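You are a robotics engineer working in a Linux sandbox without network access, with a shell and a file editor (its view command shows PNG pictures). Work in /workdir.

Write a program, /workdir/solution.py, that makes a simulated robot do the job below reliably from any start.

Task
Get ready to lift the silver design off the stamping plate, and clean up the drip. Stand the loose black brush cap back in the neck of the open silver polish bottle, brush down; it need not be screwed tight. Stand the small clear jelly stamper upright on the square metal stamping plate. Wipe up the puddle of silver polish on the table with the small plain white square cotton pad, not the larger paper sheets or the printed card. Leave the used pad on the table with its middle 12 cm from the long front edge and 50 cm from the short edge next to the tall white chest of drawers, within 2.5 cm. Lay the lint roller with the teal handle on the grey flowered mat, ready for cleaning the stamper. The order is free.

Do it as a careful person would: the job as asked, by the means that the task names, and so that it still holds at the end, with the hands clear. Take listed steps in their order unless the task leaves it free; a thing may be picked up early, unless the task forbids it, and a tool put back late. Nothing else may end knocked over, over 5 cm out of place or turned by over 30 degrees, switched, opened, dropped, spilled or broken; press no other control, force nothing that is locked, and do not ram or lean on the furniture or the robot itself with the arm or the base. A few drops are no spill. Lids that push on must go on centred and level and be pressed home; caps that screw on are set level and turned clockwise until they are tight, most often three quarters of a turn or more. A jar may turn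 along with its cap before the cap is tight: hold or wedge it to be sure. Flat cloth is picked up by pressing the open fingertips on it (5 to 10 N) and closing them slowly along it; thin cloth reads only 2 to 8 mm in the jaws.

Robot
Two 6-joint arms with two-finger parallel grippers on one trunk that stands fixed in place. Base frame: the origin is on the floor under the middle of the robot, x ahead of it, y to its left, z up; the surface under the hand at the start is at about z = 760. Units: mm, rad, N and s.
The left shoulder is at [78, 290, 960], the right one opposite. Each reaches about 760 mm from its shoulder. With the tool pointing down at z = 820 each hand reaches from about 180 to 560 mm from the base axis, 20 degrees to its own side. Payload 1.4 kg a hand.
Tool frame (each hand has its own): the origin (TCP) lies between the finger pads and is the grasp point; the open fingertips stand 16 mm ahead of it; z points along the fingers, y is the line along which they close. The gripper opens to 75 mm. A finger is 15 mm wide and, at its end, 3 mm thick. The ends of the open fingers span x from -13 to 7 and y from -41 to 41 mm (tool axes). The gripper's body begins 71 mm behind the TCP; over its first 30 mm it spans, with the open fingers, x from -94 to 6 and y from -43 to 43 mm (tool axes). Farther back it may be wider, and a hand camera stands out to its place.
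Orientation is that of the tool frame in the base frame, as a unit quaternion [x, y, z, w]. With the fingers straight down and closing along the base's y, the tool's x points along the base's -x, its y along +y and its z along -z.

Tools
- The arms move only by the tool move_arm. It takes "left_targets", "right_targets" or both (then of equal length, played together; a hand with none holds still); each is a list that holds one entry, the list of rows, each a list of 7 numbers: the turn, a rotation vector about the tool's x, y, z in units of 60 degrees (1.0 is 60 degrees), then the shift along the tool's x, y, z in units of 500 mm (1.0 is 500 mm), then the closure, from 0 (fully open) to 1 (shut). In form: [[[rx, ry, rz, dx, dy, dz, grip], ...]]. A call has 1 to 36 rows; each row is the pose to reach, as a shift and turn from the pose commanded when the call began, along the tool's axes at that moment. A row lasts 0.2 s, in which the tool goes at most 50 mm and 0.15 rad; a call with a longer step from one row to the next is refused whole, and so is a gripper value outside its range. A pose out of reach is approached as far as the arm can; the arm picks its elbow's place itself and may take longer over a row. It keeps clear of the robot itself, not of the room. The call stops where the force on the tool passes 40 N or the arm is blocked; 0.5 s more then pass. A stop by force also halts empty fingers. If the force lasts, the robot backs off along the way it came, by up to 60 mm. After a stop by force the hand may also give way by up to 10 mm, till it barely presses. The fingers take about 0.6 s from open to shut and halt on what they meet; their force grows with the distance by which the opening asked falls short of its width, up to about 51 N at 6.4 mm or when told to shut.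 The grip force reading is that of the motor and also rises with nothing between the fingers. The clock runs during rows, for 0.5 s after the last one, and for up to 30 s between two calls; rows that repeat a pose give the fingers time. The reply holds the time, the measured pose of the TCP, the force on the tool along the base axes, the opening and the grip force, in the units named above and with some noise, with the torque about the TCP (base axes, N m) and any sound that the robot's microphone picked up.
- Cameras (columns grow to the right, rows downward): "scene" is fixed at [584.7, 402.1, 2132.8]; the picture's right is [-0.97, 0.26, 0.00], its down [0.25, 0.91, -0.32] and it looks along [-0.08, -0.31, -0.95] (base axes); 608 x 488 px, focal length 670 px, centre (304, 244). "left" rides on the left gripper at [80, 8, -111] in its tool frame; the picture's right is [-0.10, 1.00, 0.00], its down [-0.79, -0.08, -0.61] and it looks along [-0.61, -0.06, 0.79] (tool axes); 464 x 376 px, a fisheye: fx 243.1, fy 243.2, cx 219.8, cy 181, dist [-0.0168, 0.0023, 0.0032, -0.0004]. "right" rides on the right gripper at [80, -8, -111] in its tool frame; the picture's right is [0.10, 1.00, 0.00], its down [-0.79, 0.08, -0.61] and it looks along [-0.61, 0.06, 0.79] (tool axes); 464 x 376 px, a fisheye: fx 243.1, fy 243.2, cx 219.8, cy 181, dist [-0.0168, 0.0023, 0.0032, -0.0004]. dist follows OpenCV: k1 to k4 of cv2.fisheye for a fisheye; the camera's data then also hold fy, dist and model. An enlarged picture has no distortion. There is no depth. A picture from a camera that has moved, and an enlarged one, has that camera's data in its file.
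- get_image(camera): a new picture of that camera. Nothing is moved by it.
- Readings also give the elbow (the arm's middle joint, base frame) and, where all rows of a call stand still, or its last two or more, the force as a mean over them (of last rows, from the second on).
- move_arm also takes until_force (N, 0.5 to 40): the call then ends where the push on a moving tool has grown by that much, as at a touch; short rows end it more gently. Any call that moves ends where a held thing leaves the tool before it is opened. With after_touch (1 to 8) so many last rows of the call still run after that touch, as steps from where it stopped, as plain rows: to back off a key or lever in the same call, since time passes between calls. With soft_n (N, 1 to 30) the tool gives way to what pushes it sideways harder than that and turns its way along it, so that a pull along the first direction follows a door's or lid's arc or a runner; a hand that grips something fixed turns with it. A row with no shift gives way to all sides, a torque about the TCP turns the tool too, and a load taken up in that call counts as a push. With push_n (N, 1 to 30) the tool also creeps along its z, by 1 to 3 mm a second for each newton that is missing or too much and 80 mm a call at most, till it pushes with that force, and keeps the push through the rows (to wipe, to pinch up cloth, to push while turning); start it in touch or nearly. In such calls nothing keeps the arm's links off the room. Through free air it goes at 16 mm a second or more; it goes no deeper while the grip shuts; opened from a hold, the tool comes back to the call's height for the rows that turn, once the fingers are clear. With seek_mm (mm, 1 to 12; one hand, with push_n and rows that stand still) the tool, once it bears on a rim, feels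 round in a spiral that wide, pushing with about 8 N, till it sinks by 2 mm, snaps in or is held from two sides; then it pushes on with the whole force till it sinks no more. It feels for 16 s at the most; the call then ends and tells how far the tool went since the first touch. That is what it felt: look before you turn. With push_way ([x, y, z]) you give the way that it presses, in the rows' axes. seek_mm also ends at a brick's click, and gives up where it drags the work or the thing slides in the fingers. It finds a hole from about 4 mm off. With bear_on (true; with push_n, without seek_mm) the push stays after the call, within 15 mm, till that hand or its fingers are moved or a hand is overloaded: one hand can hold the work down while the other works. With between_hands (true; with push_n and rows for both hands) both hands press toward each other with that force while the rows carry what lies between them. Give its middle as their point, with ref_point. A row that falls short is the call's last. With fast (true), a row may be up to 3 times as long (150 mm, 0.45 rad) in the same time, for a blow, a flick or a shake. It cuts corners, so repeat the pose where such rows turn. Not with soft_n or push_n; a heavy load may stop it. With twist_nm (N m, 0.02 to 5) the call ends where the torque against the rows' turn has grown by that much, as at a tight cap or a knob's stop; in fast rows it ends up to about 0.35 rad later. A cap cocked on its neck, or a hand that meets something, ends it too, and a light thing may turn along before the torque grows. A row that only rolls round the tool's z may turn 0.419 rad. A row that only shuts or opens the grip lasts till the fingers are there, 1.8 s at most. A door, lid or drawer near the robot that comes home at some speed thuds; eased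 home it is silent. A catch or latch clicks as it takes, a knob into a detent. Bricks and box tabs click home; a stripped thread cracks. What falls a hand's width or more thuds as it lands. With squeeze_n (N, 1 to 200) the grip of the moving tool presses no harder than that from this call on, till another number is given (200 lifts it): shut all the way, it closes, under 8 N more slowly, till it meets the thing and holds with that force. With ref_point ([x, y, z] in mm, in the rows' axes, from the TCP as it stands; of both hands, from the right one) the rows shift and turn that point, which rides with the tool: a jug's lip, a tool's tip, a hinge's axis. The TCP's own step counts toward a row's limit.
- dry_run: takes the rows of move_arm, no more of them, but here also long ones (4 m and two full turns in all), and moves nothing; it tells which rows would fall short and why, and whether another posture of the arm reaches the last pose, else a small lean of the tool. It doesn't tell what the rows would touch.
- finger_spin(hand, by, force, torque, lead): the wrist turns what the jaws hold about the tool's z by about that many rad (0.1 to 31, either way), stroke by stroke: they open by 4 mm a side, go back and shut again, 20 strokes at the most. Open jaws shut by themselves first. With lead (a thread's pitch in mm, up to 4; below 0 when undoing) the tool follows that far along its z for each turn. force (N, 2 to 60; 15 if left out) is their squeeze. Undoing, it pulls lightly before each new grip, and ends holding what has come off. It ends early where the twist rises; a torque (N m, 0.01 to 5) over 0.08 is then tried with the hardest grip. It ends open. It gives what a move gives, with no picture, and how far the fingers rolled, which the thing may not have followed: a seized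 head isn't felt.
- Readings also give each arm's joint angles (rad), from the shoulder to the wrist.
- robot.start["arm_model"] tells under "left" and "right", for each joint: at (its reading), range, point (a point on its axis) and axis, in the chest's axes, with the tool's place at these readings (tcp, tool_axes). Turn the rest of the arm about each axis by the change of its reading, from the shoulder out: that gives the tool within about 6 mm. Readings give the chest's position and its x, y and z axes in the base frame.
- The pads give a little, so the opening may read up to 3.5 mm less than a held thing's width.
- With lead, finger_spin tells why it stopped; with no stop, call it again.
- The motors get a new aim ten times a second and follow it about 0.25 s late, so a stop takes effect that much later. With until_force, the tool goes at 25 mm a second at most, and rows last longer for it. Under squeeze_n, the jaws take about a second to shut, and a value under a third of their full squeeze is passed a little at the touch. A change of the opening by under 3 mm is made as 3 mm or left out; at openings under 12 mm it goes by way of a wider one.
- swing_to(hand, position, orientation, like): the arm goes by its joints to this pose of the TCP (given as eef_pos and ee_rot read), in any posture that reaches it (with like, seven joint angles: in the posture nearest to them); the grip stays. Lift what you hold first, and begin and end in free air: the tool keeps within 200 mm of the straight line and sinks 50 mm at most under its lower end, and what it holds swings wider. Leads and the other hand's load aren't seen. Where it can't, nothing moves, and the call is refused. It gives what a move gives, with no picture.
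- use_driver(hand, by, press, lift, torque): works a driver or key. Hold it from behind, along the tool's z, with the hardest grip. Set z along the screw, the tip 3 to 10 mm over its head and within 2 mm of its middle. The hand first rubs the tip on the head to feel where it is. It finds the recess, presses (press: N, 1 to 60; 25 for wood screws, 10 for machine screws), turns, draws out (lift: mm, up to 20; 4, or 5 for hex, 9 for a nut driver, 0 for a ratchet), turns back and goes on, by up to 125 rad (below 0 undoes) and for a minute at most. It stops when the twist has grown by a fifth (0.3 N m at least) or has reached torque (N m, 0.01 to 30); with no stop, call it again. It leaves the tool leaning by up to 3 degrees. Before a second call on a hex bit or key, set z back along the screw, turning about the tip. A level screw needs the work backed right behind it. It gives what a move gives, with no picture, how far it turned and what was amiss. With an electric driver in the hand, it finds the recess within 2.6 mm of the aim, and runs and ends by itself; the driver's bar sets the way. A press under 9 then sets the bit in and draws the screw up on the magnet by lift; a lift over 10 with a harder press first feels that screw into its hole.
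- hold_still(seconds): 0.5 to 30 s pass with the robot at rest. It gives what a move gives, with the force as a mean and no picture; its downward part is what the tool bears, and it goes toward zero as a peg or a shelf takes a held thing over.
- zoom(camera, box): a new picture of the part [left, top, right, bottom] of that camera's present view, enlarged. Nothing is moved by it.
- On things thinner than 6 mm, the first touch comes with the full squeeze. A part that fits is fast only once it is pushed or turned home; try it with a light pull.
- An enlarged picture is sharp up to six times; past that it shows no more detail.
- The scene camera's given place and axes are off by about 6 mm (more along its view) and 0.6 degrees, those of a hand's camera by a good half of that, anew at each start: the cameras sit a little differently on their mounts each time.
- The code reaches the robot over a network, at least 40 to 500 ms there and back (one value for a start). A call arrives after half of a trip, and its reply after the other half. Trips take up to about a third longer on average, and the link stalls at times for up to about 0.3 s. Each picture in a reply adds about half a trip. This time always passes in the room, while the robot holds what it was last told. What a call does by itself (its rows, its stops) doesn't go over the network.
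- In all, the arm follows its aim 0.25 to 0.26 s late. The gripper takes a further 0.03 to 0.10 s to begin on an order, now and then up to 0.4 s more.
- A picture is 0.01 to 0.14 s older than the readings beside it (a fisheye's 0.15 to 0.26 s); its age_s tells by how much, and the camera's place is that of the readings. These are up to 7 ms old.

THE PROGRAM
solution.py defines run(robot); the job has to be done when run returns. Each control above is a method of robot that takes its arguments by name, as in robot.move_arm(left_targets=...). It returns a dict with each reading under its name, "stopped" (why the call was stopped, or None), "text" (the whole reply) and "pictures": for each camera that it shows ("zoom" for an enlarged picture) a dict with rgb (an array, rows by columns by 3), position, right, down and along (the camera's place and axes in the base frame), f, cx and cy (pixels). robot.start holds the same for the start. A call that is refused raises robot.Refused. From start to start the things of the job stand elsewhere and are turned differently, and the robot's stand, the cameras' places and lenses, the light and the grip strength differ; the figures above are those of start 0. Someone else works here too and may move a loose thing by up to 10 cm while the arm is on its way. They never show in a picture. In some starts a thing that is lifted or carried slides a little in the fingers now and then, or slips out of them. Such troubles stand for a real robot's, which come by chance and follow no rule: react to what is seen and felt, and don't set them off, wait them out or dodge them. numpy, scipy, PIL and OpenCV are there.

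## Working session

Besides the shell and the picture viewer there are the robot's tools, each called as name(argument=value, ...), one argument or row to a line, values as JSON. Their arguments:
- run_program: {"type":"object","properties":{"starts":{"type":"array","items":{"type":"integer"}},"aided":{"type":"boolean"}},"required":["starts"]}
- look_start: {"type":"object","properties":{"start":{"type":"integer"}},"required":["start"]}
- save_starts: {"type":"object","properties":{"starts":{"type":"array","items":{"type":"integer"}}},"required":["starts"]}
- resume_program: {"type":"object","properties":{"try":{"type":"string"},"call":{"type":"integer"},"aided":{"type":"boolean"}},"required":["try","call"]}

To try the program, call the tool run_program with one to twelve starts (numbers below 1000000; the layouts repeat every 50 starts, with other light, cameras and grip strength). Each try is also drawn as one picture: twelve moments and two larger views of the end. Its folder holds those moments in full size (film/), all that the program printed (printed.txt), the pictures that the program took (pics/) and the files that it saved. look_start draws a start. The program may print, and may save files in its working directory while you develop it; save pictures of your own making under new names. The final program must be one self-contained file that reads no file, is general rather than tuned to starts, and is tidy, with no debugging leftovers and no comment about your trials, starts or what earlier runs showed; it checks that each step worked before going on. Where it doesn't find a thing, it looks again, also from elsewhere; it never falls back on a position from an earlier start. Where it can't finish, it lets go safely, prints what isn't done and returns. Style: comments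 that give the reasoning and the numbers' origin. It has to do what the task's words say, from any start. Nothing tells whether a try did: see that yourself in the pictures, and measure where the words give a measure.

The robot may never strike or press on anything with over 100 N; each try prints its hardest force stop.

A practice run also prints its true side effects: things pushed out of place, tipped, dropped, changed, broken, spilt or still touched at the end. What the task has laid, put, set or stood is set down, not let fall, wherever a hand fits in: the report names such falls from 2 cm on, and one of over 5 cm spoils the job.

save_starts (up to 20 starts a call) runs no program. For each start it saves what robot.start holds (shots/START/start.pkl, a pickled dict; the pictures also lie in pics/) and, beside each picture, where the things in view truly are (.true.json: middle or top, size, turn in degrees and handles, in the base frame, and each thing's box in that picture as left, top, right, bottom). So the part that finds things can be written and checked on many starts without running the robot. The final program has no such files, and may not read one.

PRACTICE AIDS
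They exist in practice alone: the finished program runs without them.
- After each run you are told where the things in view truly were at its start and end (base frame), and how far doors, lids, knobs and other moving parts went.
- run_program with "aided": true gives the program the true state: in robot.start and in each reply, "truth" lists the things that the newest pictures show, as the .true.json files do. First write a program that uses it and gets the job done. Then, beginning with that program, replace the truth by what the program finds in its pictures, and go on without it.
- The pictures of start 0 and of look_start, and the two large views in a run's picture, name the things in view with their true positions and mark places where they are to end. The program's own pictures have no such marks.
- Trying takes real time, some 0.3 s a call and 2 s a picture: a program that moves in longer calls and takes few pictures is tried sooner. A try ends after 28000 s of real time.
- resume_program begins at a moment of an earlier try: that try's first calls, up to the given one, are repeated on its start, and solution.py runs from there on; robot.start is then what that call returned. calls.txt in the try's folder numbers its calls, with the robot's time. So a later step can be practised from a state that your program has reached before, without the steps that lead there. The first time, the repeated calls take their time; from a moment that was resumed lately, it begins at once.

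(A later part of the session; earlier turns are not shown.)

```bash
cd /workdir && cat src/c_arm.py src/d_plan.py
```

```text
# ---------------------------------------------------------------- arms

# Joint ranges and link lengths as robot.start["arm_model"] gives them (its third joint is fixed).
LOW = np.array([-2.583, -1.536, 0.035, -1.536, 0.035, -2.059])
HIGH = np.array([3.019, 2.059, 3.054, 1.536, 3.107, 2.059])
UPPER_ARM, FOREARM, FOREARM_BEND = 264.0, np.hypot(60, 245), np.arctan2(60, 245)
WRIST_TO_TCP = np.array([44.0, 0.0, 166.3])
OPEN = 75.0
# A finger's outline as its camera sees it, in tool axes, with y counted from the pad.
FINGER = np.array([(-29, 0, -14), (-20.5, 0, 0), (-8, 0, 15.5), (6.5, 0, 15.5), (6.5, 1.9, 15.8), (6.5, 2.3, 15.2),
                   (6.5, 4.3, 4), (6.5, 6.4, -8), (6.5, 7.8, -16)])


class Arm:
    """One arm. Poses given to it and by it are true ones, as the hand camera sees them on the mat.

    The readings differ from the truth mostly by a fixed offset of each joint. These offsets are
    fitted to all sightings so far; what is left of the last sighting is applied near to it.
    """

    # Expected sizes of: joint offsets, the shoulder's place, the links' sag.
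    PRIOR = np.array([0.04] * 6 + [8.0] * 3 + [0.015] * 2)

    def __init__(self, robot, side):
        self.robot, self.side = robot, side
        self.sign = 1.0 if side == "right" else -1.0
        self.shoulder = np.array([60.0, -300.0 * self.sign, 960.0])
        self.reply = robot.start
        self.anchor()
        self.closure = 0.0
        self.mat = None
        self.errors = np.zeros(len(self.PRIOR))
        self.sightings = []
        self.rest = None
        self.lens = View(robot.start["pictures"][side])
        p, R = self.reading()
        self.mount = R.T @ (self.lens.C - p), R.T @ self.lens.R

    # -- readings and kinematics

    def reading(self):
        return (np.array(self.reply[self.side + "_eef_pos"], float),
                Rotation.from_quat(self.reply[self.side + "_ee_rot"]).as_matrix())

    def joints(self):
        return np.delete(self.reply[self.side + "_joint angles"], 2)

    def width(self):
        return self.reply[self.side + "_width"]

    def links(self, q):
        """Shoulder, elbow, both wrist points, and the tool's place and axes, for joint angles."""
        R = turn(2, self.sign * q[..., 0])
        points = [self.shoulder + R @ [20.0, 0, 0]]
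        for joint, link in ((1, [0, 0, UPPER_ARM]), (2, [-60.0, 0, 245]), (3, [0, 0, 74.0])):
            R = R @ turn(1, q[..., joint])
            points.append(points[-1] + R @ link)
        R = R @ turn(0, self.sign * (q[..., 4] - np.pi / 2)) @ turn(2, self.sign * q[..., 5])
        return (*points, points[-1] + R @ WRIST_TO_TCP, R)

    def forward(self, q):
        return self.links(q)[4:]

    def inverse(self, p, R):
        """Joint angles (elbow up) for tool poses, and by how much the arm could stretch farther."""
        x, z = R[..., 0], R[..., 2]
        wrist = p - R @ WRIST_TO_TCP - self.shoulder
        azimuth = np.arctan2(wrist[..., 1], wrist[..., 0])
        out, side = heading(azimuth), heading(azimuth + np.pi / 2)
        pitch = np.arctan2((z * out).sum(-1), z[..., 2]) % (2 * np.pi)
        r = (wrist * out).sum(-1) - 20 - 74 * np.sin(pitch)
        h = wrist[..., 2] - 74 * np.cos(pitch)
        span = np.hypot(r, h)
        bend = np.arccos(np.clip((span ** 2 - UPPER_ARM ** 2 - FOREARM ** 2) / (2 * UPPER_ARM * FOREARM), -1, 1))
        lift = np.arctan2(r, h) - np.arctan2(FOREARM * np.sin(bend), UPPER_ARM + FOREARM * np.cos(bend))
        x0 = np.cos(pitch)[..., None] * out - np.sin(pitch)[..., None] * UP
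        roll = np.arctan2((x * np.cross(z, x0)).sum(-1), (x * x0).sum(-1))
        yaw = -np.arcsin(np.clip((z * side).sum(-1), -1, 1))
        elbow = bend + FOREARM_BEND
        q = [self.sign * azimuth, lift, elbow, pitch - lift - elbow, np.pi / 2 + self.sign * yaw, self.sign * roll]
        return np.stack(q, -1), UPPER_ARM + FOREARM - span

    def _offsets(self, q, errors):
        sag = np.zeros_like(q)
        forearm = np.sin(q[..., 1] + q[..., 2] - FOREARM_BEND)
        sag[..., 1] = errors[9] * (np.sin(q[..., 1]) + forearm / 2)
        sag[..., 2] = errors[10] * forearm
        return errors[:6] + sag

    def _modelled(self, q, errors):
        p, R = self.forward(q + self._offsets(q, errors))
        return p + errors[6:9], R

    def _leftover(self, q):
        if self.rest is None:
            return np.zeros(6)
        near, rest = self.rest
        return np.exp(-np.sum((q - near) ** 2, -1) / 0.25)[..., None] * rest

    def true_pose(self, q):
        p, R = self._modelled(q, self.errors)
        rest = self._leftover(q)
        return p + rest[..., :3], spin(rest[..., 3:]) @ R

    def pose(self):
        return self.true_pose(self.joints())

    def solve(self, p, R):
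        """The joint readings at which the tool truly has a pose, and the reach to spare."""
        p = p - self.errors[6:9]
        q, _ = self.inverse(p, R)
        rest = self._leftover(q - self._offsets(q, self.errors))
        q, spare = self.inverse(p - rest[..., :3], spin(-rest[..., 3:]) @ R)
        q = q - self._offsets(q, self.errors)
        bend = q[..., 2] - FOREARM_BEND  # the controller, too, must take the elbow for bent
        return q, np.minimum(spare, (UPPER_ARM + FOREARM) * bend * np.abs(bend) / 8)

    # -- the hand camera

    def _camera(self, p, R):
        return p + R @ self.mount[0], R @ self.mount[1]

    def find_fingers(self):
        """Corrects the camera's place on the hand by the outlines of the open fingers."""
        p, R = self.pose()
        view = self.enlarged(p + np.array([[6, 39, 15], [6, -39, 15]]) @ R.T, 14).placed(*self.mount)
        finger = polyline(FINGER, 4) + [0, self.width() / 2, 0]
        offset = np.zeros(3)
        for blur, reach, step, halvings in ((3, 12, 1, 0), (1.2, 1, 0.25, 1)):
            edges = Edges(view, blur)
            offset, score = search(lambda v: edges.score([v[:, None] + finger * [1, s, 1] for s in (1, -1)]),
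                                   offset, [reach] * 3, [step] * 3, halvings)
        if score > 0.55:
            self.mount = self.mount[0] - offset, self.mount[1]
        return score > 0.55

    def camera(self):
        return self.lens.placed(*self._camera(*self.pose()))

    def picture(self):
        picture = self.robot.get_image(camera=self.side)["pictures"][self.side]
        return View(picture).placed(*self._camera(*self.pose()))

    def enlarged(self, points, margin=8):
        """An enlarged picture of the part of the view that holds the points."""
        camera = self.camera()
        uv = camera.pixels(points)
        half = max((np.ptp(uv, axis=0) / 2).max() + margin, 40)
        middle = (uv.min(0) + uv.max(0)) / 2
        box = np.concatenate([np.maximum(middle - half, 0), np.minimum(middle + half, camera.size)])
        if (box[2:] - box[:2]).min() < 20:
            raise Trouble("the place to look at is out of the hand camera's view")
        view = View(self.robot.zoom(camera=self.side, box=box.tolist())["pictures"]["zoom"])
        return view.placed(camera.C, camera.R)

    def locate(self):
        """Finds the hand's true pose over the mat. Returns the picture, or None if it did not."""
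        self.reply = self.robot.hold_still(seconds=0.5)
        picture = self.picture()
        view = self.mat.locate(picture, 12) if self.sightings else None
        view = view or self.mat.locate(picture, 36)  # 6 degrees and 20 mm at the worst
        if view is None:
            return None
        q = self.joints()
        self.sightings = [s for s in self.sightings if np.abs(s[0] - q).max() > 0.04] + [(q, view.C, view.R)]
        qs, Cs, Rs = map(np.array, zip(*self.sightings))

        def misses(errors):  # the joints' play is about 1.5 mm and 0.3 degrees
            C, R = self._camera(*self._modelled(qs, errors))
            turns = rotvec(R @ Rs.transpose(0, 2, 1))
            return np.concatenate([(C - Cs).ravel() / 1.5, turns.ravel() / 0.005, errors / self.PRIOR])

        self.errors = least_squares(misses, self.errors, x_scale=self.PRIOR, loss="soft_l1", f_scale=2).x
        R = view.R @ self.mount[1].T
        p_model, R_model = self._modelled(q, self.errors)
        self.rest = q, np.concatenate([view.C - R @ self.mount[0] - p_model, rotvec(R @ R_model.T)])
        return view

    # -- motion

    def anchor(self):
        """Counts the aim, which the readings do not tell, from where the arm now rests."""
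        self.aim = self.forward(self.joints())

    def play(self, poses, opening=None, **options):
        """Sends poses (as the readings count them), a row each."""
        if opening is not None:
            self.closure = float(np.clip(1 - opening / OPEN, 0, 1))
        for first in range(0, len(poses), 36):
            p0, R0 = self.aim
            part = poses[first:first + 36]
            rows = [[*(rotvec(R0.T @ R) / (np.pi / 3)), *(R0.T @ (p - p0) / 500), self.closure] for p, R in part]
            self.reply = self.robot.move_arm(**{self.side + "_targets": [np.array(rows).tolist()]}, **options)
            self.aim = part[-1]
            if self.reply["stopped"] or "out of reach" in self.reply["text"]:
                self.anchor()
                raise Trouble(f"the {self.side} arm was stopped: {self.reply['stopped'] or 'out of reach'}")

    @staticmethod
    def feasible(stations):
        """The elbow stays bent, 5 mm short of full reach, where the controller is still steady.

        Shoulder and wrist make up for that, so that only reach is lost.
        """
        stations = np.asarray(stations)
        lacking = np.maximum(FOREARM_BEND + 0.28 - stations[..., 2:3], 0)
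        return np.clip(stations + lacking * [0, -0.5, 1, -0.5, 0, 0], LOW + 0.005, HIGH - 0.005)

    def rows(self, stations, step):
        """Poses along straight lines in joint space, from the present aim through the stations."""
        poses, q0 = [], self.inverse(*self.aim)[0]
        for q1 in stations:
            p, R = self.forward(np.linspace(q0, q1, 21))
            longest = max(np.linalg.norm(np.diff(p, axis=0), axis=1).max() / step,
                          np.linalg.norm(rotvec(R[1:] @ R[:-1].transpose(0, 2, 1)), axis=1).max() / 0.13)
            count = max(1, int(np.ceil(20 * longest)))
            poses += zip(*self.forward(np.linspace(q0, q1, count + 1)[1:]))
            q0 = q1
        return poses

    def swing(self, stations, step=40, opening=None):
        """A move through free air that ends with a dying wiggle.

        The wiggle frees the joints of their friction's lag (up to 10 mm), so that the arm rests
        where it is aimed.
        """
        stations, wiggle = self.feasible(stations), np.array([1, 1, -1, 1.5, 1.5, 1.5]) * 0.014
        ending = [np.clip(stations[-1] + a * wiggle, LOW, HIGH) for a in (1, -0.8, 0.6, -0.4, 0.2, 0)]
        self.play(self.rows(stations, step) + [self.forward(q) for q in ending], opening)
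        self.anchor()

    def glide(self, stops, step=2.5, R=None, **options):
        """Goes through true places near by, at step mm a row, and turns to R if that is far off.

        The aim keeps the lead that it has on the tool, so the joints' friction costs nothing as long
        as they keep their direction. A turn reverses some of them, and spoils the place by 2 mm.
        """
        p, axes = self.pose()
        turning = rotvec((axes if R is None else R) @ axes.T)
        turning *= np.linalg.norm(turning) > 0.035
        path = np.vstack([p, stops])
        lengths = np.linalg.norm(np.diff(path, axis=0, prepend=path[:1]), axis=1).cumsum()
        parts = np.linspace(0, 1, int(max(lengths[-1] / step, np.linalg.norm(turning) / 0.03)) + 2)
        points = np.stack([np.interp(parts * lengths[-1], lengths, c) for c in path.T], 1)
        q, _ = self.solve(points, spin(parts[:, None] * turning) @ axes)
        self.play(list(zip(*self.forward(self.feasible(self.inverse(*self.aim)[0] + q[1:] - q[0])))), **options)

    def approach(self, p, R):
        self.glide(p, R=R)
        self.locate()

    def nudge(self, target, point=np.zeros(3)):
        """Takes a point of the tool (in its axes) to a place near by; returns how it is seen to miss.

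        Only the base, the shoulder and the wrist's pitch move, which hardly turns the tool. The
        elbow's friction would swallow 2 degrees at each change of direction.
        """
        steps = np.eye(6)[[0, 1, 3]]
        p, R = self.true_pose(self.joints() + 1e-3 * np.vstack([np.zeros(6), steps]))
        places = p + R @ point
        change = 1e-3 * np.linalg.solve((places[1:] - places[0]).T, target - places[0]) @ steps
        self.play(self.rows([self.feasible(self.inverse(*self.aim)[0] + change)], 2.5))
        self.locate()
        p, R = self.pose()
        return p + R @ point - target

    def settle(self, p, within, tries=3):
        """Nudges the hand to a place, till it is seen within so many mm of it, level and in height."""
        for _ in range(tries):
            miss = self.nudge(p)
            if np.linalg.norm(miss[:2]) < within[0] and abs(miss[2]) < within[1]:
                return
        if np.linalg.norm(miss) > 7:
            raise Trouble(f"the {self.side} hand does not get to where it is sent")

    def rise(self, height):
        """The aim goes 8 mm farther than the tool is to, for the play of the joints as they reverse."""
        p = self.pose()[0]
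        self.glide([raised(self, p, h) + 8 * UP for h in (10, height)], 6)

    def withdraw(self):
        """Goes up, as far as it can reach, and parks."""
        p, R = self.pose()
        with contextlib.suppress(Trouble):
            self.rise(50)
        with contextlib.suppress(Trouble):
            self.swing([self.solve(raised(self, p, 130), R)[0]])
        self.park()

    def jaws(self, opening, **options):
        self.play([self.aim] * 3, opening, **options)
        return self.width()

    def aside(self, x, y, azimuth):
        """Joint angles for a place high over the arm's own side of the table, fingers down."""
        return self.inverse(np.array([x, -y * self.sign, 1005.0]), leaning(-azimuth * self.sign, 0.0))[0]

    def park(self):
        """Goes where the arm hides nothing from the scene camera."""
        thrice(lambda: self.swing([self.aside(300, 400, 0.5), self.aside(130, 490, 1.22)]))


# ---------------------------------------------------------------- planning

def hand_shape(arm, opening):
    """The hand as balls (x, y, z, radius) in tool axes; from its description and side views."""
    balls = []
    for z, back, thick in ((15.5, -9, 3), (9, -14, 3.5), (2, -19, 4.5), (-6, -25, 6), (-14, -30, 9.5),
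                           (-23, -37, 13), (-33, -47, 17.5), (-45, -63, 23), (-57, -86, 28)):
        for x in np.linspace(6.5, back, int((6.5 - back) / 10) + 2):
            for y in (opening / 2, opening / 2 + thick):
                balls += [(x, y, z, 0), (x, -y, z, 0)]
    for x in np.linspace(-2, -89, 6):
        for y in np.linspace(-1, 1, 6):
            balls += [(x, y * max(38, opening / 2 + 21), -69, 9), (x, y * 38, -86, 9)]
    balls += [(-44, 0, -110, 34), (-44, 0, -135, 34), (-44, 0, -165, 40), (-44, 0, -200, 40), (-85, 0, -103, 16)]
    x, y, z = arm.mount[0]
    balls += [(rod, y, z - 12, 7) for rod in range(-10, 80, 10)] + [(x + 7.5, y, z - 10, 18)]
    return np.array(balls, float)


# An obstacle is a pair: a function that gives the level distance of points from it, and its top.
TABLE = (lambda points: np.zeros(points.shape[:-1]), MAT_Z)


def block(x, radius, top, half=(0, 0), ahead=0.0):
    """An obstacle at a thing's place: a rectangle, so far ahead along its heading, with a rim."""
    R = turn(2, x[2] if len(x) > 2 else 0.0)[:2, :2]

    def distance(points):
        local = (points[..., :2] - x[:2]) @ R - [ahead, 0]
        return np.linalg.norm(np.maximum(np.abs(local) - half, 0), axis=-1) - radius

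    return distance, top


STAND = block(np.array([47.0, 0]), 0, 863, (122, 420))  # the plate that bears the robot's arms


def clearance(balls, p, R, obstacles):
    """For each pose, the least gap between balls that ride with it and the obstacles."""
    points = p[:, None] + balls[:, :3] @ R.transpose(0, 2, 1)
    radii = np.broadcast_to(balls[:, 3], points.shape[:2])
    gaps = np.full(radii.shape, 40.0)
    for distance, top in obstacles:
        low = points[..., 2] - radii < top + 40
        gap = np.hypot(np.maximum(distance(points[low]), 0), np.maximum(points[low][:, 2] - top, 0)) - radii[low]
        gaps[low] = np.minimum(gaps[low], gap)
    return gaps.min(1)


def raised(arm, p, height, plumb=10.0):
    """A place over p: straight up at first, then also a little nearer, for the reach's sake."""
    return p + height * UP - 0.25 * max(height - plumb, 0) * unit((p - arm.shoulder) * [1, 1, 0])


def stretch(arm, p, R, plumb=10.0):
    """How near poses and the way down to them are to the arm's limits; infinite beyond them."""
    cost = 0.0
    for place in (p, raised(arm, p, max(45, plumb), plumb)):
        q, spare = arm.solve(place, R)
        room = np.minimum(q - LOW, HIGH - q).min(-1)
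        near = 2 * np.exp(-np.abs(spare) / 8) + np.exp(-np.abs(room) / 0.06)
        cost = cost + np.where((spare > 5) & (room > 0.02), near, np.inf)
    return cost


def crowding(arm, p, R, opening, obstacles, plumb=10.0):
    """How near the hand comes to things, at poses and on the way down; infinite where it touches."""
    balls = hand_shape(arm, opening)
    gaps = [clearance(balls, raised(arm, p, height, plumb), R, obstacles) for height in (0, 12, 28)]
    gap = np.min(gaps + [clearance(balls[balls[:, 2] < -20], p, R, [TABLE])], 0)
    return np.where(gap > 1.5, 3 * np.exp(-np.abs(gap) / 5), np.inf)


def cheapest(cost, further):
    """The least of cost + further(indices) and its index; further is slow, and never below 0."""
    order = np.argsort(cost)[:min(np.isfinite(cost).sum(), 12000)]
    best = (np.inf, 0)
    for first in range(0, len(order), 400):
        part = order[first:first + 400]
        if cost[part[0]] > best[0]:
            break
        total = cost[part] + further(part)
        best = min(best, (total.min(), part[total.argmin()]))
    return best


def grasp_axes(axis, across, pitch, roll):
    """Tool axes for holding a rod: the fingers close across it and point pitch off its axis.

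    They come from the side opposite to across, rolled about the axis; the hand's body lies over
    the end to which the axis points, its camera over the other.
    """
    inward = np.cos(roll)[:, None] * across + np.sin(roll)[:, None] * np.cross(axis, across)
    z = np.cos(pitch)[:, None] * axis + np.sin(pitch)[:, None] * inward
    x = np.cos(pitch)[:, None] * inward - np.sin(pitch)[:, None] * axis
    return np.stack([x, np.cross(z, x), z], -1)
```

```bash
cd /workdir && cat src/g_errand.py
```

```text
# ---------------------------------------------------------------- moving a thing

def frame(x):
    """The origin (on the floor) and axes of a thing at a place."""
    return lifted(x, 0.0), turn(2, x[..., 2] if x.shape[-1] > 2 else 0 * x[..., 0])


def compose(outer, inner):
    return outer[0] + (outer[1] @ inner[0][..., None])[..., 0], outer[1] @ inner[1]


def pick_out(arrays, index):
    return tuple(a[index] for a in arrays)


def sight(arm, shape, x, reach):
    """A thing's place as the hand camera shows it, within reach mm of x."""
    points = np.concatenate(shape.lines(x, arm.camera().C))
    view = arm.enlarged(points, 10 + 2 * reach) if shape.radius < 20 else arm.picture()
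    x, score = max((shape.fit(view, x, r) for r in {min(reach, 3), reach}), key=lambda fit: fit[1])
    if score < shape.least_close * (1 if reach > 3 else 0.75):  # a narrow search has fewer look-alikes
        raise Trouble(f"{shape.name} is not where it was")
    return x


class Errand:
    """Takes a thing from its place to a goal, with the arm and the grip that suit both ends.

    A grip is a pose of the tool in the thing's own frame, a goal is a place for that frame; grips()
    and goals() give many of each, with their costs. BALLS is the thing's shape in its frame.
    """

    PLUMB = 10.0  # the last part of the way down, which has to be vertical
    PARTING = 50.0  # the opening for letting go; the hand sways by some millimetres as it rises
    SLIDE = 18.0  # how far the thing may slide between the pads and still be held
    DOUBT = (0.05, 0.05, 0.08, 0.1)  # against a slide across, between and along the line of sight, and a turn

    def __init__(self, arms, survey):
        self.survey, self.x = survey, survey[self.SHAPE]
        self.obstacles = survey.obstacles(without=self.SHAPE)
        self.targets, self.holding = self.goals(), False
        options = []
        for arm in arms:
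            *grips, cost = self.grips(arm)
            picks = compose(frame(self.x), grips)
            cost = cost + stretch(arm, *picks)
            ok = np.isfinite(cost)
            cost[ok] += crowding(arm, *pick_out(picks, ok), self.OPENING, self.obstacles)
            best = np.argsort(cost)[:min(np.isfinite(cost).sum(), 120)]
            options.append((*self.pair(arm, pick_out(grips, best), cost[best], frame(self.x)), arm))
        self.cost, self.grip, self.goal, self.arm = min(options, key=lambda option: option[0])
        if not np.isfinite(self.cost):
            raise Trouble(f"neither arm can take {self.SHAPE.name} to its place")

    def pair(self, arm, grips, cost, start):
        """The cheapest grip and goal, after their cost. Less turning of the joints is better."""
        *goals, extra = self.targets
        if not len(cost) or not len(extra):
            return np.inf, None, None
        i, j = combinations(np.arange(len(cost)), np.arange(len(extra)))
        places = compose(pick_out(goals, j), pick_out(grips, i))
        way = arm.solve(*places)[0] - arm.solve(*compose(start, grips))[0][i]
        cost = cost[i] + extra[j] + stretch(arm, *places, self.PLUMB) + 0.06 * (way ** 2).sum(-1)
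        total, k = cheapest(cost, lambda k: crowding(arm, *pick_out(places, k), self.PARTING, self.obstacles, self.PLUMB))
        return total, pick_out(grips, i[k]), pick_out(goals, j[k])

    def run(self):
        self.base = frame(self.x)  # the frame over which the hand is
        self.take()
        self.carry()
        self.deliver()

    def over(self, height):
        p, R = compose(self.base, self.grip)
        return raised(self.arm, p, height), R

    def come_over(self):
        arm = self.arm
        arm.swing([arm.aside(300, 400, 0.5), arm.solve(*self.over(130))[0], arm.solve(*self.over(70))[0]],
                  opening=self.OPENING)
        arm.locate()

    def take(self):
        arm = self.arm
        self.come_over()
        for height, reach in ((35, 12), (16, 3)):
            self.x = sight(arm, self.SHAPE, self.x, reach)
            self.base = frame(self.x)
            arm.approach(*self.over(height))
        arm.settle(self.over(7)[0], (2, 4))
        arm.settle(self.over(0)[0], (3, 1.2))
        self.grasp()

    def grasp(self):
        arm = self.arm
        self.holding = True
        arm.jaws(0, squeeze_n=self.SQUEEZE)
        self.check_hold()
        arm.locate()
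        (p, R), (aimed, axes) = arm.pose(), compose(self.base, self.grip)
        self.regrip((p - aimed) @ axes * [1, 0, 1], rotvec(axes.T @ R)[1])  # closing centres it in y

    def regrip(self, shift, angle):
        """Notes that the tool has shifted on the thing, and turned about the line between its pads."""
        p, R = self.grip
        self.grip = p + R @ shift, R @ turn(1, angle)

    def check_hold(self):
        if not self.WIDTH[0] < self.arm.width() < self.WIDTH[1]:
            raise Trouble(f"{self.SHAPE.name} is not in the fingers as it should be")

    def outline(self, eye):
        return self.SHAPE.lines(0 * self.x, eye)

    def misleading(self, turns):
        """For turns in the fingers, whether the outline would fit the picture for a wrong reason."""
        return False

    def look_at_grip(self, *others):
        """Follows a slide or turn between the pads. Returns the picture, which also shows others."""
        self.check_hold()
        arm, (p, R), eye = self.arm, self.grip, self.arm.mount[0]
        lines = [(line - p) @ R for line in self.outline(p + R @ eye)]
        here, axes = arm.pose()
        points = np.concatenate([here + np.concatenate(lines) @ axes.T, *others])
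        view = arm.enlarged(points, 22) if np.ptp(arm.camera().pixels(points), axis=0).max() < 200 else arm.picture()
        along = unit(-eye * [1, 0, 1])
        ways = np.array([np.cross([0, 1, 0], along), [0, 1, 0], along])

        def score(v):  # faint outlines have look-alikes, so a change has to fit clearly better
            moved = [line @ turn(1, -v[:, 3]) + (v[:, :3] @ ways)[:, None] for line in lines]
            change = (v / [2.0, 0.7, 2.0, 0.06]) ** 2
            return edges.score(moved) - (change / (1 + change)) @ self.DOUBT - self.misleading(v[:, 3])

        slip = np.zeros(4)
        for blur, reach, step, halvings in ((0.6, [self.SLIDE, 0, self.SLIDE, 0.6], [0.7, 1, 3, 0.03], 0),
                                            (0.2, [0.8, 0.8, 3, 0.03], [0.2, 0.2, 1, 0.01], 2)):
            edges = Edges(view.placed(*arm.mount), max(1.2, blur * view.f[0] / 140))  # blur is in mm
            slip, quality = search(score, slip, reach, step, halvings)
        if quality > 0.8 * self.SHAPE.least_close:  # the fingers hide a part
            self.regrip(-turn(1, -slip[3]) @ (slip[:3] @ ways), -slip[3])
        return view

    def travel(self, base):
        """Carries the thing to over another frame, as low as is clear, so that a slip does no harm."""
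        arm, (p, R) = self.arm, self.grip
        load = np.column_stack([(self.BALLS[:, :3] - p) @ R, self.BALLS[:, 3]])
        balls = np.vstack([hand_shape(arm, self.WIDTH[1]), load])
        ends = [compose(b, self.grip) for b in (self.base, base)]
        heights = (18, 25, 33, 42, 52, 65, 80, 100, 130)
        ways = [[arm.solve(raised(arm, p, height), R)[0] for p, R in ends] for height in heights]
        gaps = np.array([clearance(balls, *arm.true_pose(np.linspace(*q, 40)), self.obstacles + [TABLE]).min() for q in ways])
        k = np.argmax(gaps > min(11, gaps.max() - 1))
        arm.rise(max(self.over(heights[k])[0][2] - arm.pose()[0][2], 10))
        self.check_hold()
        self.base = base
        arm.swing(ways[k][1:], step=25)
        arm.locate()

    def carry(self):
        for _ in range(3):
            self.travel((self.goal[0] + (self.PLUMB - 10) * UP, self.goal[1]))
            before = self.grip
            self.look_at_grip()
            if np.linalg.norm(rotvec(before[1].T @ self.grip[1])) < 0.12:
                return
            cost, _, goal = self.pair(self.arm, [a[None] for a in self.grip], np.zeros(1), self.base)
            if not np.isfinite(cost):
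                break
            self.goal = goal
        raise Trouble(f"{self.SHAPE.name} has turned in the fingers")

    def deliver(self):
        self.set_down()

    def set_down(self):
        """Lowers the thing till it is aimed 2 mm into what it stands on; the soft arm takes that up.

        A hand that stays higher than that twice has met the ground early.
        """
        self.arm.approach(*self.over(12))
        self.look_at_grip()
        self.arm.settle(self.over(6)[0], (3, 4))
        for _ in range(2):
            if self.arm.nudge(self.over(-2)[0])[2] < 3:
                break
        self.let_go()

    def let_go(self):
        self.arm.jaws(self.PARTING)
        self.holding = False

    def release(self):
        """Puts back what is still in the fingers."""
        if self.holding:
            self.PARTING = self.OPENING
            with contextlib.suppress(Trouble):
                self.travel(frame(self.x))
                self.set_down()
        if self.holding:
            self.let_go()


def rod(places, radii, z):
    return np.array([(s, 0, z, r) for s, r in np.broadcast(places, radii)], float)


class StamperErrand(Errand):
    SHAPE, OPENING, SQUEEZE, WIDTH = STAMPER, 50.0, 20, (25, 37)
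    BALLS = np.array([(0, 0, z, 18) for z in (775, 789, 803)], float)

    def grips(self, arm):
        """By its widest part, which is above its middle, so that it hangs upright."""
        azimuth, lean = combinations(np.radians(np.arange(0, 360, 7.5)), np.radians(np.arange(-50, 61, 5.0)))
        return np.tile(801 * UP, (len(lean), 1)), leaning(azimuth, lean), lean ** 2

    def goals(self):
        yaw = np.radians(np.arange(0, 360, 7.5))
        return np.tile(at_height(self.survey[PLATE], PLATE.z - MAT_Z), (len(yaw), 1)), turn(2, yaw), 0 * yaw

    def deliver(self):
        plate = sight(self.arm, PLATE, self.survey[PLATE], 3)
        self.base = at_height(plate, self.base[0][2]), self.base[1]
        self.set_down()


class RollerErrand(Errand):
    SHAPE, OPENING, SQUEEZE, WIDTH, PARTING = ROLLER, 44.0, 40, (10, 26), 44.0
    BALLS = np.vstack([rod(np.arange(-96, 0, 12), 11, ROLLER.z), rod(np.arange(10, 97, 12), 23, ROLLER.z)])

    def grips(self, arm):
        """By the handle, near to the roll, which is the heavy end, and as deep as the table allows."""
        way, place, pitch, roll = combinations([1.0, -1.0], np.arange(-28.0, -71, -14), np.radians(np.arange(55, 136, 5.0)),
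                                               np.radians(np.arange(-20, 21, 10.0)))
        R = turn(2, np.arccos(way)) @ grasp_axes(heading(0.0), -UP, pitch, roll)
        inward = unit(R[..., 2] * [0, 1, 1])
        tips = (FINGER[2:4] + [0, self.OPENING / 2 + 3, 0]) * [[[1, 1, 1]], [[1, -1, 1]]]
        lowest = (R[:, 2] @ tips.reshape(-1, 3).T).min(1)
        p = place[:, None] * heading(0.0) + ROLLER.z * UP + ((ROLLER.z + lowest - TABLE_Z - 4.5) / np.cos(roll))[:, None] * inward
        cost = (place / 70) ** 2 + (pitch - 1.6) ** 2 + (roll / 0.3) ** 2
        hand, (sheets, handle) = hand_shape(arm, self.WIDTH[0]), ROLLER.blocks(np.zeros(3))
        gap = np.minimum(clearance(hand, p, R, [sheets]), clearance(hand[hand[:, 2] < -50], p, R, [handle]))
        return p, R, np.where(gap > 6, cost, np.inf)

    def outline(self, eye):
        """The hand hides the end that is not on its camera's side."""
        lines = super().outline(eye)
        return lines[3:6] if self.grip[1][0, 0] > 0 else lines[:3]

    def goals(self):
        """Places with the roll on the bare mat, the roomier the better.

        The handle is held off the ground by the roll, so at need it may jut over a sheet or the edge.
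        """
        mat = self.survey.mat
        x, y, yaw = combinations(*(np.arange(-h, h, 8.0) for h in MAT_HALF), np.radians(np.arange(0, 360, 7.5)))
        origin = at_height(mat.centre, MAT_Z - TABLE_Z) + np.stack([x, y, 0 * x], -1) @ turn(2, mat.yaw).T
        points = origin[:, None] + self.BALLS[:, :1] * heading(yaw)[:, None]
        room = self.survey.bare_mat()(points) - self.BALLS[:, 3]
        ok = (room[:, self.BALLS[:, 0] > 0].min(1) > 7) & self.survey.on_mat(points, -15).all(1)
        ok[ok] = clearance(self.BALLS, origin[ok], turn(2, yaw[ok]), self.obstacles) > 8
        return origin[ok], turn(2, yaw[ok]), 4 * np.exp(-np.maximum(room[ok].min(1), -3) / 10)


class CapErrand(Errand):
    SHAPE, OPENING, SQUEEZE, WIDTH, PLUMB, SLIDE = CAP, 28.0, 20, (12, 19), 46.0, 10.0
    DOUBT = (0.05, 0.05, 0.15, 0.25)  # its mouth shows against the bottle's many rings
    BALLS = np.vstack([rod([-10, 0, 10], 9, CAP.z), rod(np.arange(18, 44, 5), 3, CAP.z)])
    TOP = np.array([-CAP.radius, 0, CAP.z])
    lean = None  # once it is let go, how far its top is off the bottle's axis

    def grips(self, arm):
        """Slantwise from behind its top, so that the same grip can also hold it upright.

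        The fingertips' corner comes 24 mm from the cap's mouth and 3.5 mm over the mat.
        """
        pitch, roll = combinations(np.radians(np.arange(40, 61, 2.0)), np.radians(np.arange(-20, 21, 2.5)))
        R = grasp_axes(heading(0.0), -UP, pitch, roll)
        inward = np.cos(pitch)[:, None] * R[..., 0] + np.sin(pitch)[:, None] * R[..., 2]
        drop = (5.5 - 11 * np.abs(np.sin(roll))) / np.cos(roll)
        p = self.TOP + [CAP_LENGTH - 24, 0, 0] + drop[:, None] * inward - R @ FINGER[3]
        return p, R, (roll / 0.35) ** 2 + ((pitch - 0.95) / 0.25) ** 2

    def goals(self):
        yaw = np.radians(np.arange(0, 360, 3.0))
        Q = turn(2, yaw) @ turn(1, np.pi / 2)
        return at_height(self.survey[BOTTLE], SEATED_Z) - Q @ self.TOP, Q, 0 * yaw

    def outline(self, eye):
        """Held, the cap hides its stem from the camera, and its sides merge with the fingers."""
        axis = heading(0.0)
        return [arc(self.TOP + 0.8 * axis, axis, 8.0, eye, count=25),
                arc(self.TOP + CAP_LENGTH * axis, axis, CAP_RADIUS, eye, -1.2, 1.2, 25)]

    def misleading(self, turns):
        """With its top turned toward the camera, the arc of its mouth would fall on the top's ring."""
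        return np.arccos(self.grip[1][0, 2]) - turns < 0.68

    def point(self, s):
        """In tool axes, the point of the cap's axis that is s from its top."""
        return (self.TOP + [s, 0, 0] - self.grip[0]) @ self.grip[1]

    def where(self, s):
        """That point, from the middle of the bottle's rim."""
        p, R = self.arm.pose()
        return p + R @ self.point(s) - at_height(self.bottle, NECK_Z)

    def steer(self, s, height, off):
        """Moves that point to a height over the rim, and off its middle; returns the miss."""
        return self.arm.nudge(at_height(self.bottle + off, NECK_Z + height), self.point(s))

    def bottle_outline(self):
        return np.concatenate(NECK.lines(self.bottle, self.arm.camera().C))

    def follow_bottle(self, view, shape, reach):
        place, score = shape.fit(view, self.bottle, reach)
        if score > shape.least_close:
            self.bottle = place
        return score > shape.least_close

    def sight_bottle(self):
        """The neck shows between the fingers while the cap hangs beyond it and to the camera's side.

        Cap and neck are seen in one picture, so that the camera's own errors drop out.
        """
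        arm = self.arm
        self.away = unit(self.bottle - arm.camera().C[:2])
        R = arm.pose()[1]
        R = spin(np.cross(R @ (self.point(1) - self.point(0)), -UP)) @ R
        off = 9 * self.away + 5 * np.sign(arm.mount[0][1]) * R[:2, 1]
        arm.approach(at_height(self.bottle, NECK_Z + 24) - R @ self.point(BRUSH_END), R)  # upright where it is to go in
        for reach in (4, 8, 12):
            for _ in range(3):
                if np.linalg.norm(self.steer(BRUSH_END, 20, off)[:2]) < 2:
                    break
            if self.follow_bottle(self.look_at_grip(self.bottle_outline()), NECK, reach):
                return
        raise Trouble("the open bottle is not where it was")

    def hover(self, s, off=0.0):
        """Brings the brush's end, or the cap's mouth, to just over the rim. Either has 1.3 mm of play.

        The arm's steps scatter by about as much, so it takes several; it ends after a good one.
        They go down bit by bit, since the shoulder would lag by a centimetre if it had to reverse.
        Once the stem is in the neck, a wide step shifts the bottle.
        """
        for k, height in enumerate((17, 13, 10, 8, 7.5, 7, 6.5, 6, 5.5, 5, 4.5, 4, 4, 4, 4, 4, 4, 4)):
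            self.steer(s, np.clip(self.where(s)[2], 3, height), off)
            if s == CAP_LENGTH:
                view = self.look_at_grip(self.bottle_outline())
                self.follow_bottle(view, UnderCap(view), 3)
            x, y, z = self.where(s)
            if z < -4 or (z < 9 and np.linalg.norm(np.subtract((x, y), off)) < 0.4 + 0.025 * k):
                return

    def feed_brush(self):
        """Where it comes to rest on the rim, it is tried nearer and farther; the camera tells that worst."""
        for off in np.outer([0, 1.2, -1.2], self.away):
            self.hover(BRUSH_END, off)
            for _ in range(2):
                if self.steer(BRUSH_END, -6.5, off)[2] < 3.5:
                    break
            self.look_at_grip()
            if self.where(BRUSH_END)[2] < -3:
                return
            self.arm.rise(10)
            self.sight_bottle()
        raise Trouble("the brush does not find the bottle's neck")

    def look_at_lean(self):
        """In its place the cap stands straight. Caught on the rim, its top is 12 mm aside and 5 mm higher.

        The bottle may have shifted a little, so the cap's foot is fitted, too.
        """
        top = arc(at_height(self.bottle, SEATED_Z), UP, 22, self.arm.camera().C)
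        view = self.arm.enlarged(np.concatenate([top, self.bottle_outline()]))
        mm = view.f[0] / np.linalg.norm(at_height(self.bottle, SEATED_Z - 15) - view.C)  # in pixels

        def score(v):  # by length, since a foreshortened outline finds look-alikes; all of it has 110 mm
            foot, lean = self.bottle + v[:, :2], v[:, 2:]
            top = lifted(foot + lean, SEATED_Z + 5 * (np.linalg.norm(lean, axis=-1) > STRAIGHT))
            axis = unit(lifted(foot + lean / 8, NECK_Z) - top)
            mouth = top + CAP_LENGTH * axis
            lines = [arc(top + 0.8 * axis, axis, 8.0, view.C, count=17),
                     *flanks(top + 3 * axis, mouth, CAP_RADIUS, view.C, 11),
                     arc(mouth, axis, CAP_RADIUS, view.C, -1.2, 1.2, 11)]
            return edges.length(lines) / (110 * mm) - 0.004 * (v[:, :2] ** 2).sum(-1)

        found = np.zeros(4)
        for blur, reach, step in ((0.4, [4, 4, 16, 16], [1, 1, 0.7, 0.7]), (0.2, [1.5] * 4, [0.3] * 4)):
            edges = Edges(view, max(1.2, blur * mm))
            found, quality = search(score, found, reach, step)
        if quality < 0.38:
            raise Trouble("the brush cap is not to be seen on the bottle")
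        self.bottle, self.lean = self.bottle + found[:2], found[2:]

    def deliver(self):
        """Lets the cap go just over the rim, brush inside; it sinks the last centimetre by itself.

        Pushed down, it would catch on the rim and drag the bottle.
        """
        self.bottle = self.survey[BOTTLE]
        self.sight_bottle()
        self.feed_brush()
        self.hover(CAP_LENGTH)
        self.let_go()
        self.lean = 12 * self.away  # till it is seen to be straight
        self.look_at_lean()


class CapPinch(CapErrand):
    """Rights a cap that has caught on the rim. It leans to the side to which it is off, so the
    fingers close gently along that line; that slides it over the neck, and it drops home.
    """

    OPENING = 56.0

    def __init__(self, arms, survey, bottle, lean):
        self.bottle, self.lean, self.holding = bottle, lean, False
        azimuth, tilt = combinations(np.radians(np.arange(0, 360, 7.5)), np.radians(np.arange(0, 61, 7.5)))
        R = leaning(azimuth, tilt)
        p = at_height(-2 * unit(lean), SEATED_Z - 8) - R @ [-2, 0, 8]  # the pads' middle, 2 mm past the axis
        poses = compose(frame(bottle), (p, R))
        cost = (heading(azimuth)[:, :2] @ unit(lean) / 0.2) ** 2 + (tilt - 0.4) ** 2
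        cost = np.array([cost + stretch(arm, *poses) + crowding(arm, *poses, self.OPENING, survey.obstacles())
                         for arm in arms])
        which, k = np.unravel_index(cost.argmin(), cost.shape)
        self.cost, self.arm, self.grip = cost.min(), arms[which], (p[k], R[k])
        if not np.isfinite(self.cost):
            raise Trouble("neither arm can get at the leaning brush cap")

    def run(self):
        arm, self.base, planned = self.arm, frame(self.bottle), unit(self.lean)
        self.come_over()
        arm.approach(*self.over(35))
        self.look_at_lean()
        self.base = frame(self.bottle)
        if self.lean @ planned > STRAIGHT:
            arm.approach(*self.over(20))
            arm.settle(self.over(8)[0], (2, 4))
            arm.settle(self.over(0)[0], (1, 3), 5)
            arm.jaws(0, squeeze_n=3)
            arm.jaws(self.OPENING)
            self.look_at_lean()
```

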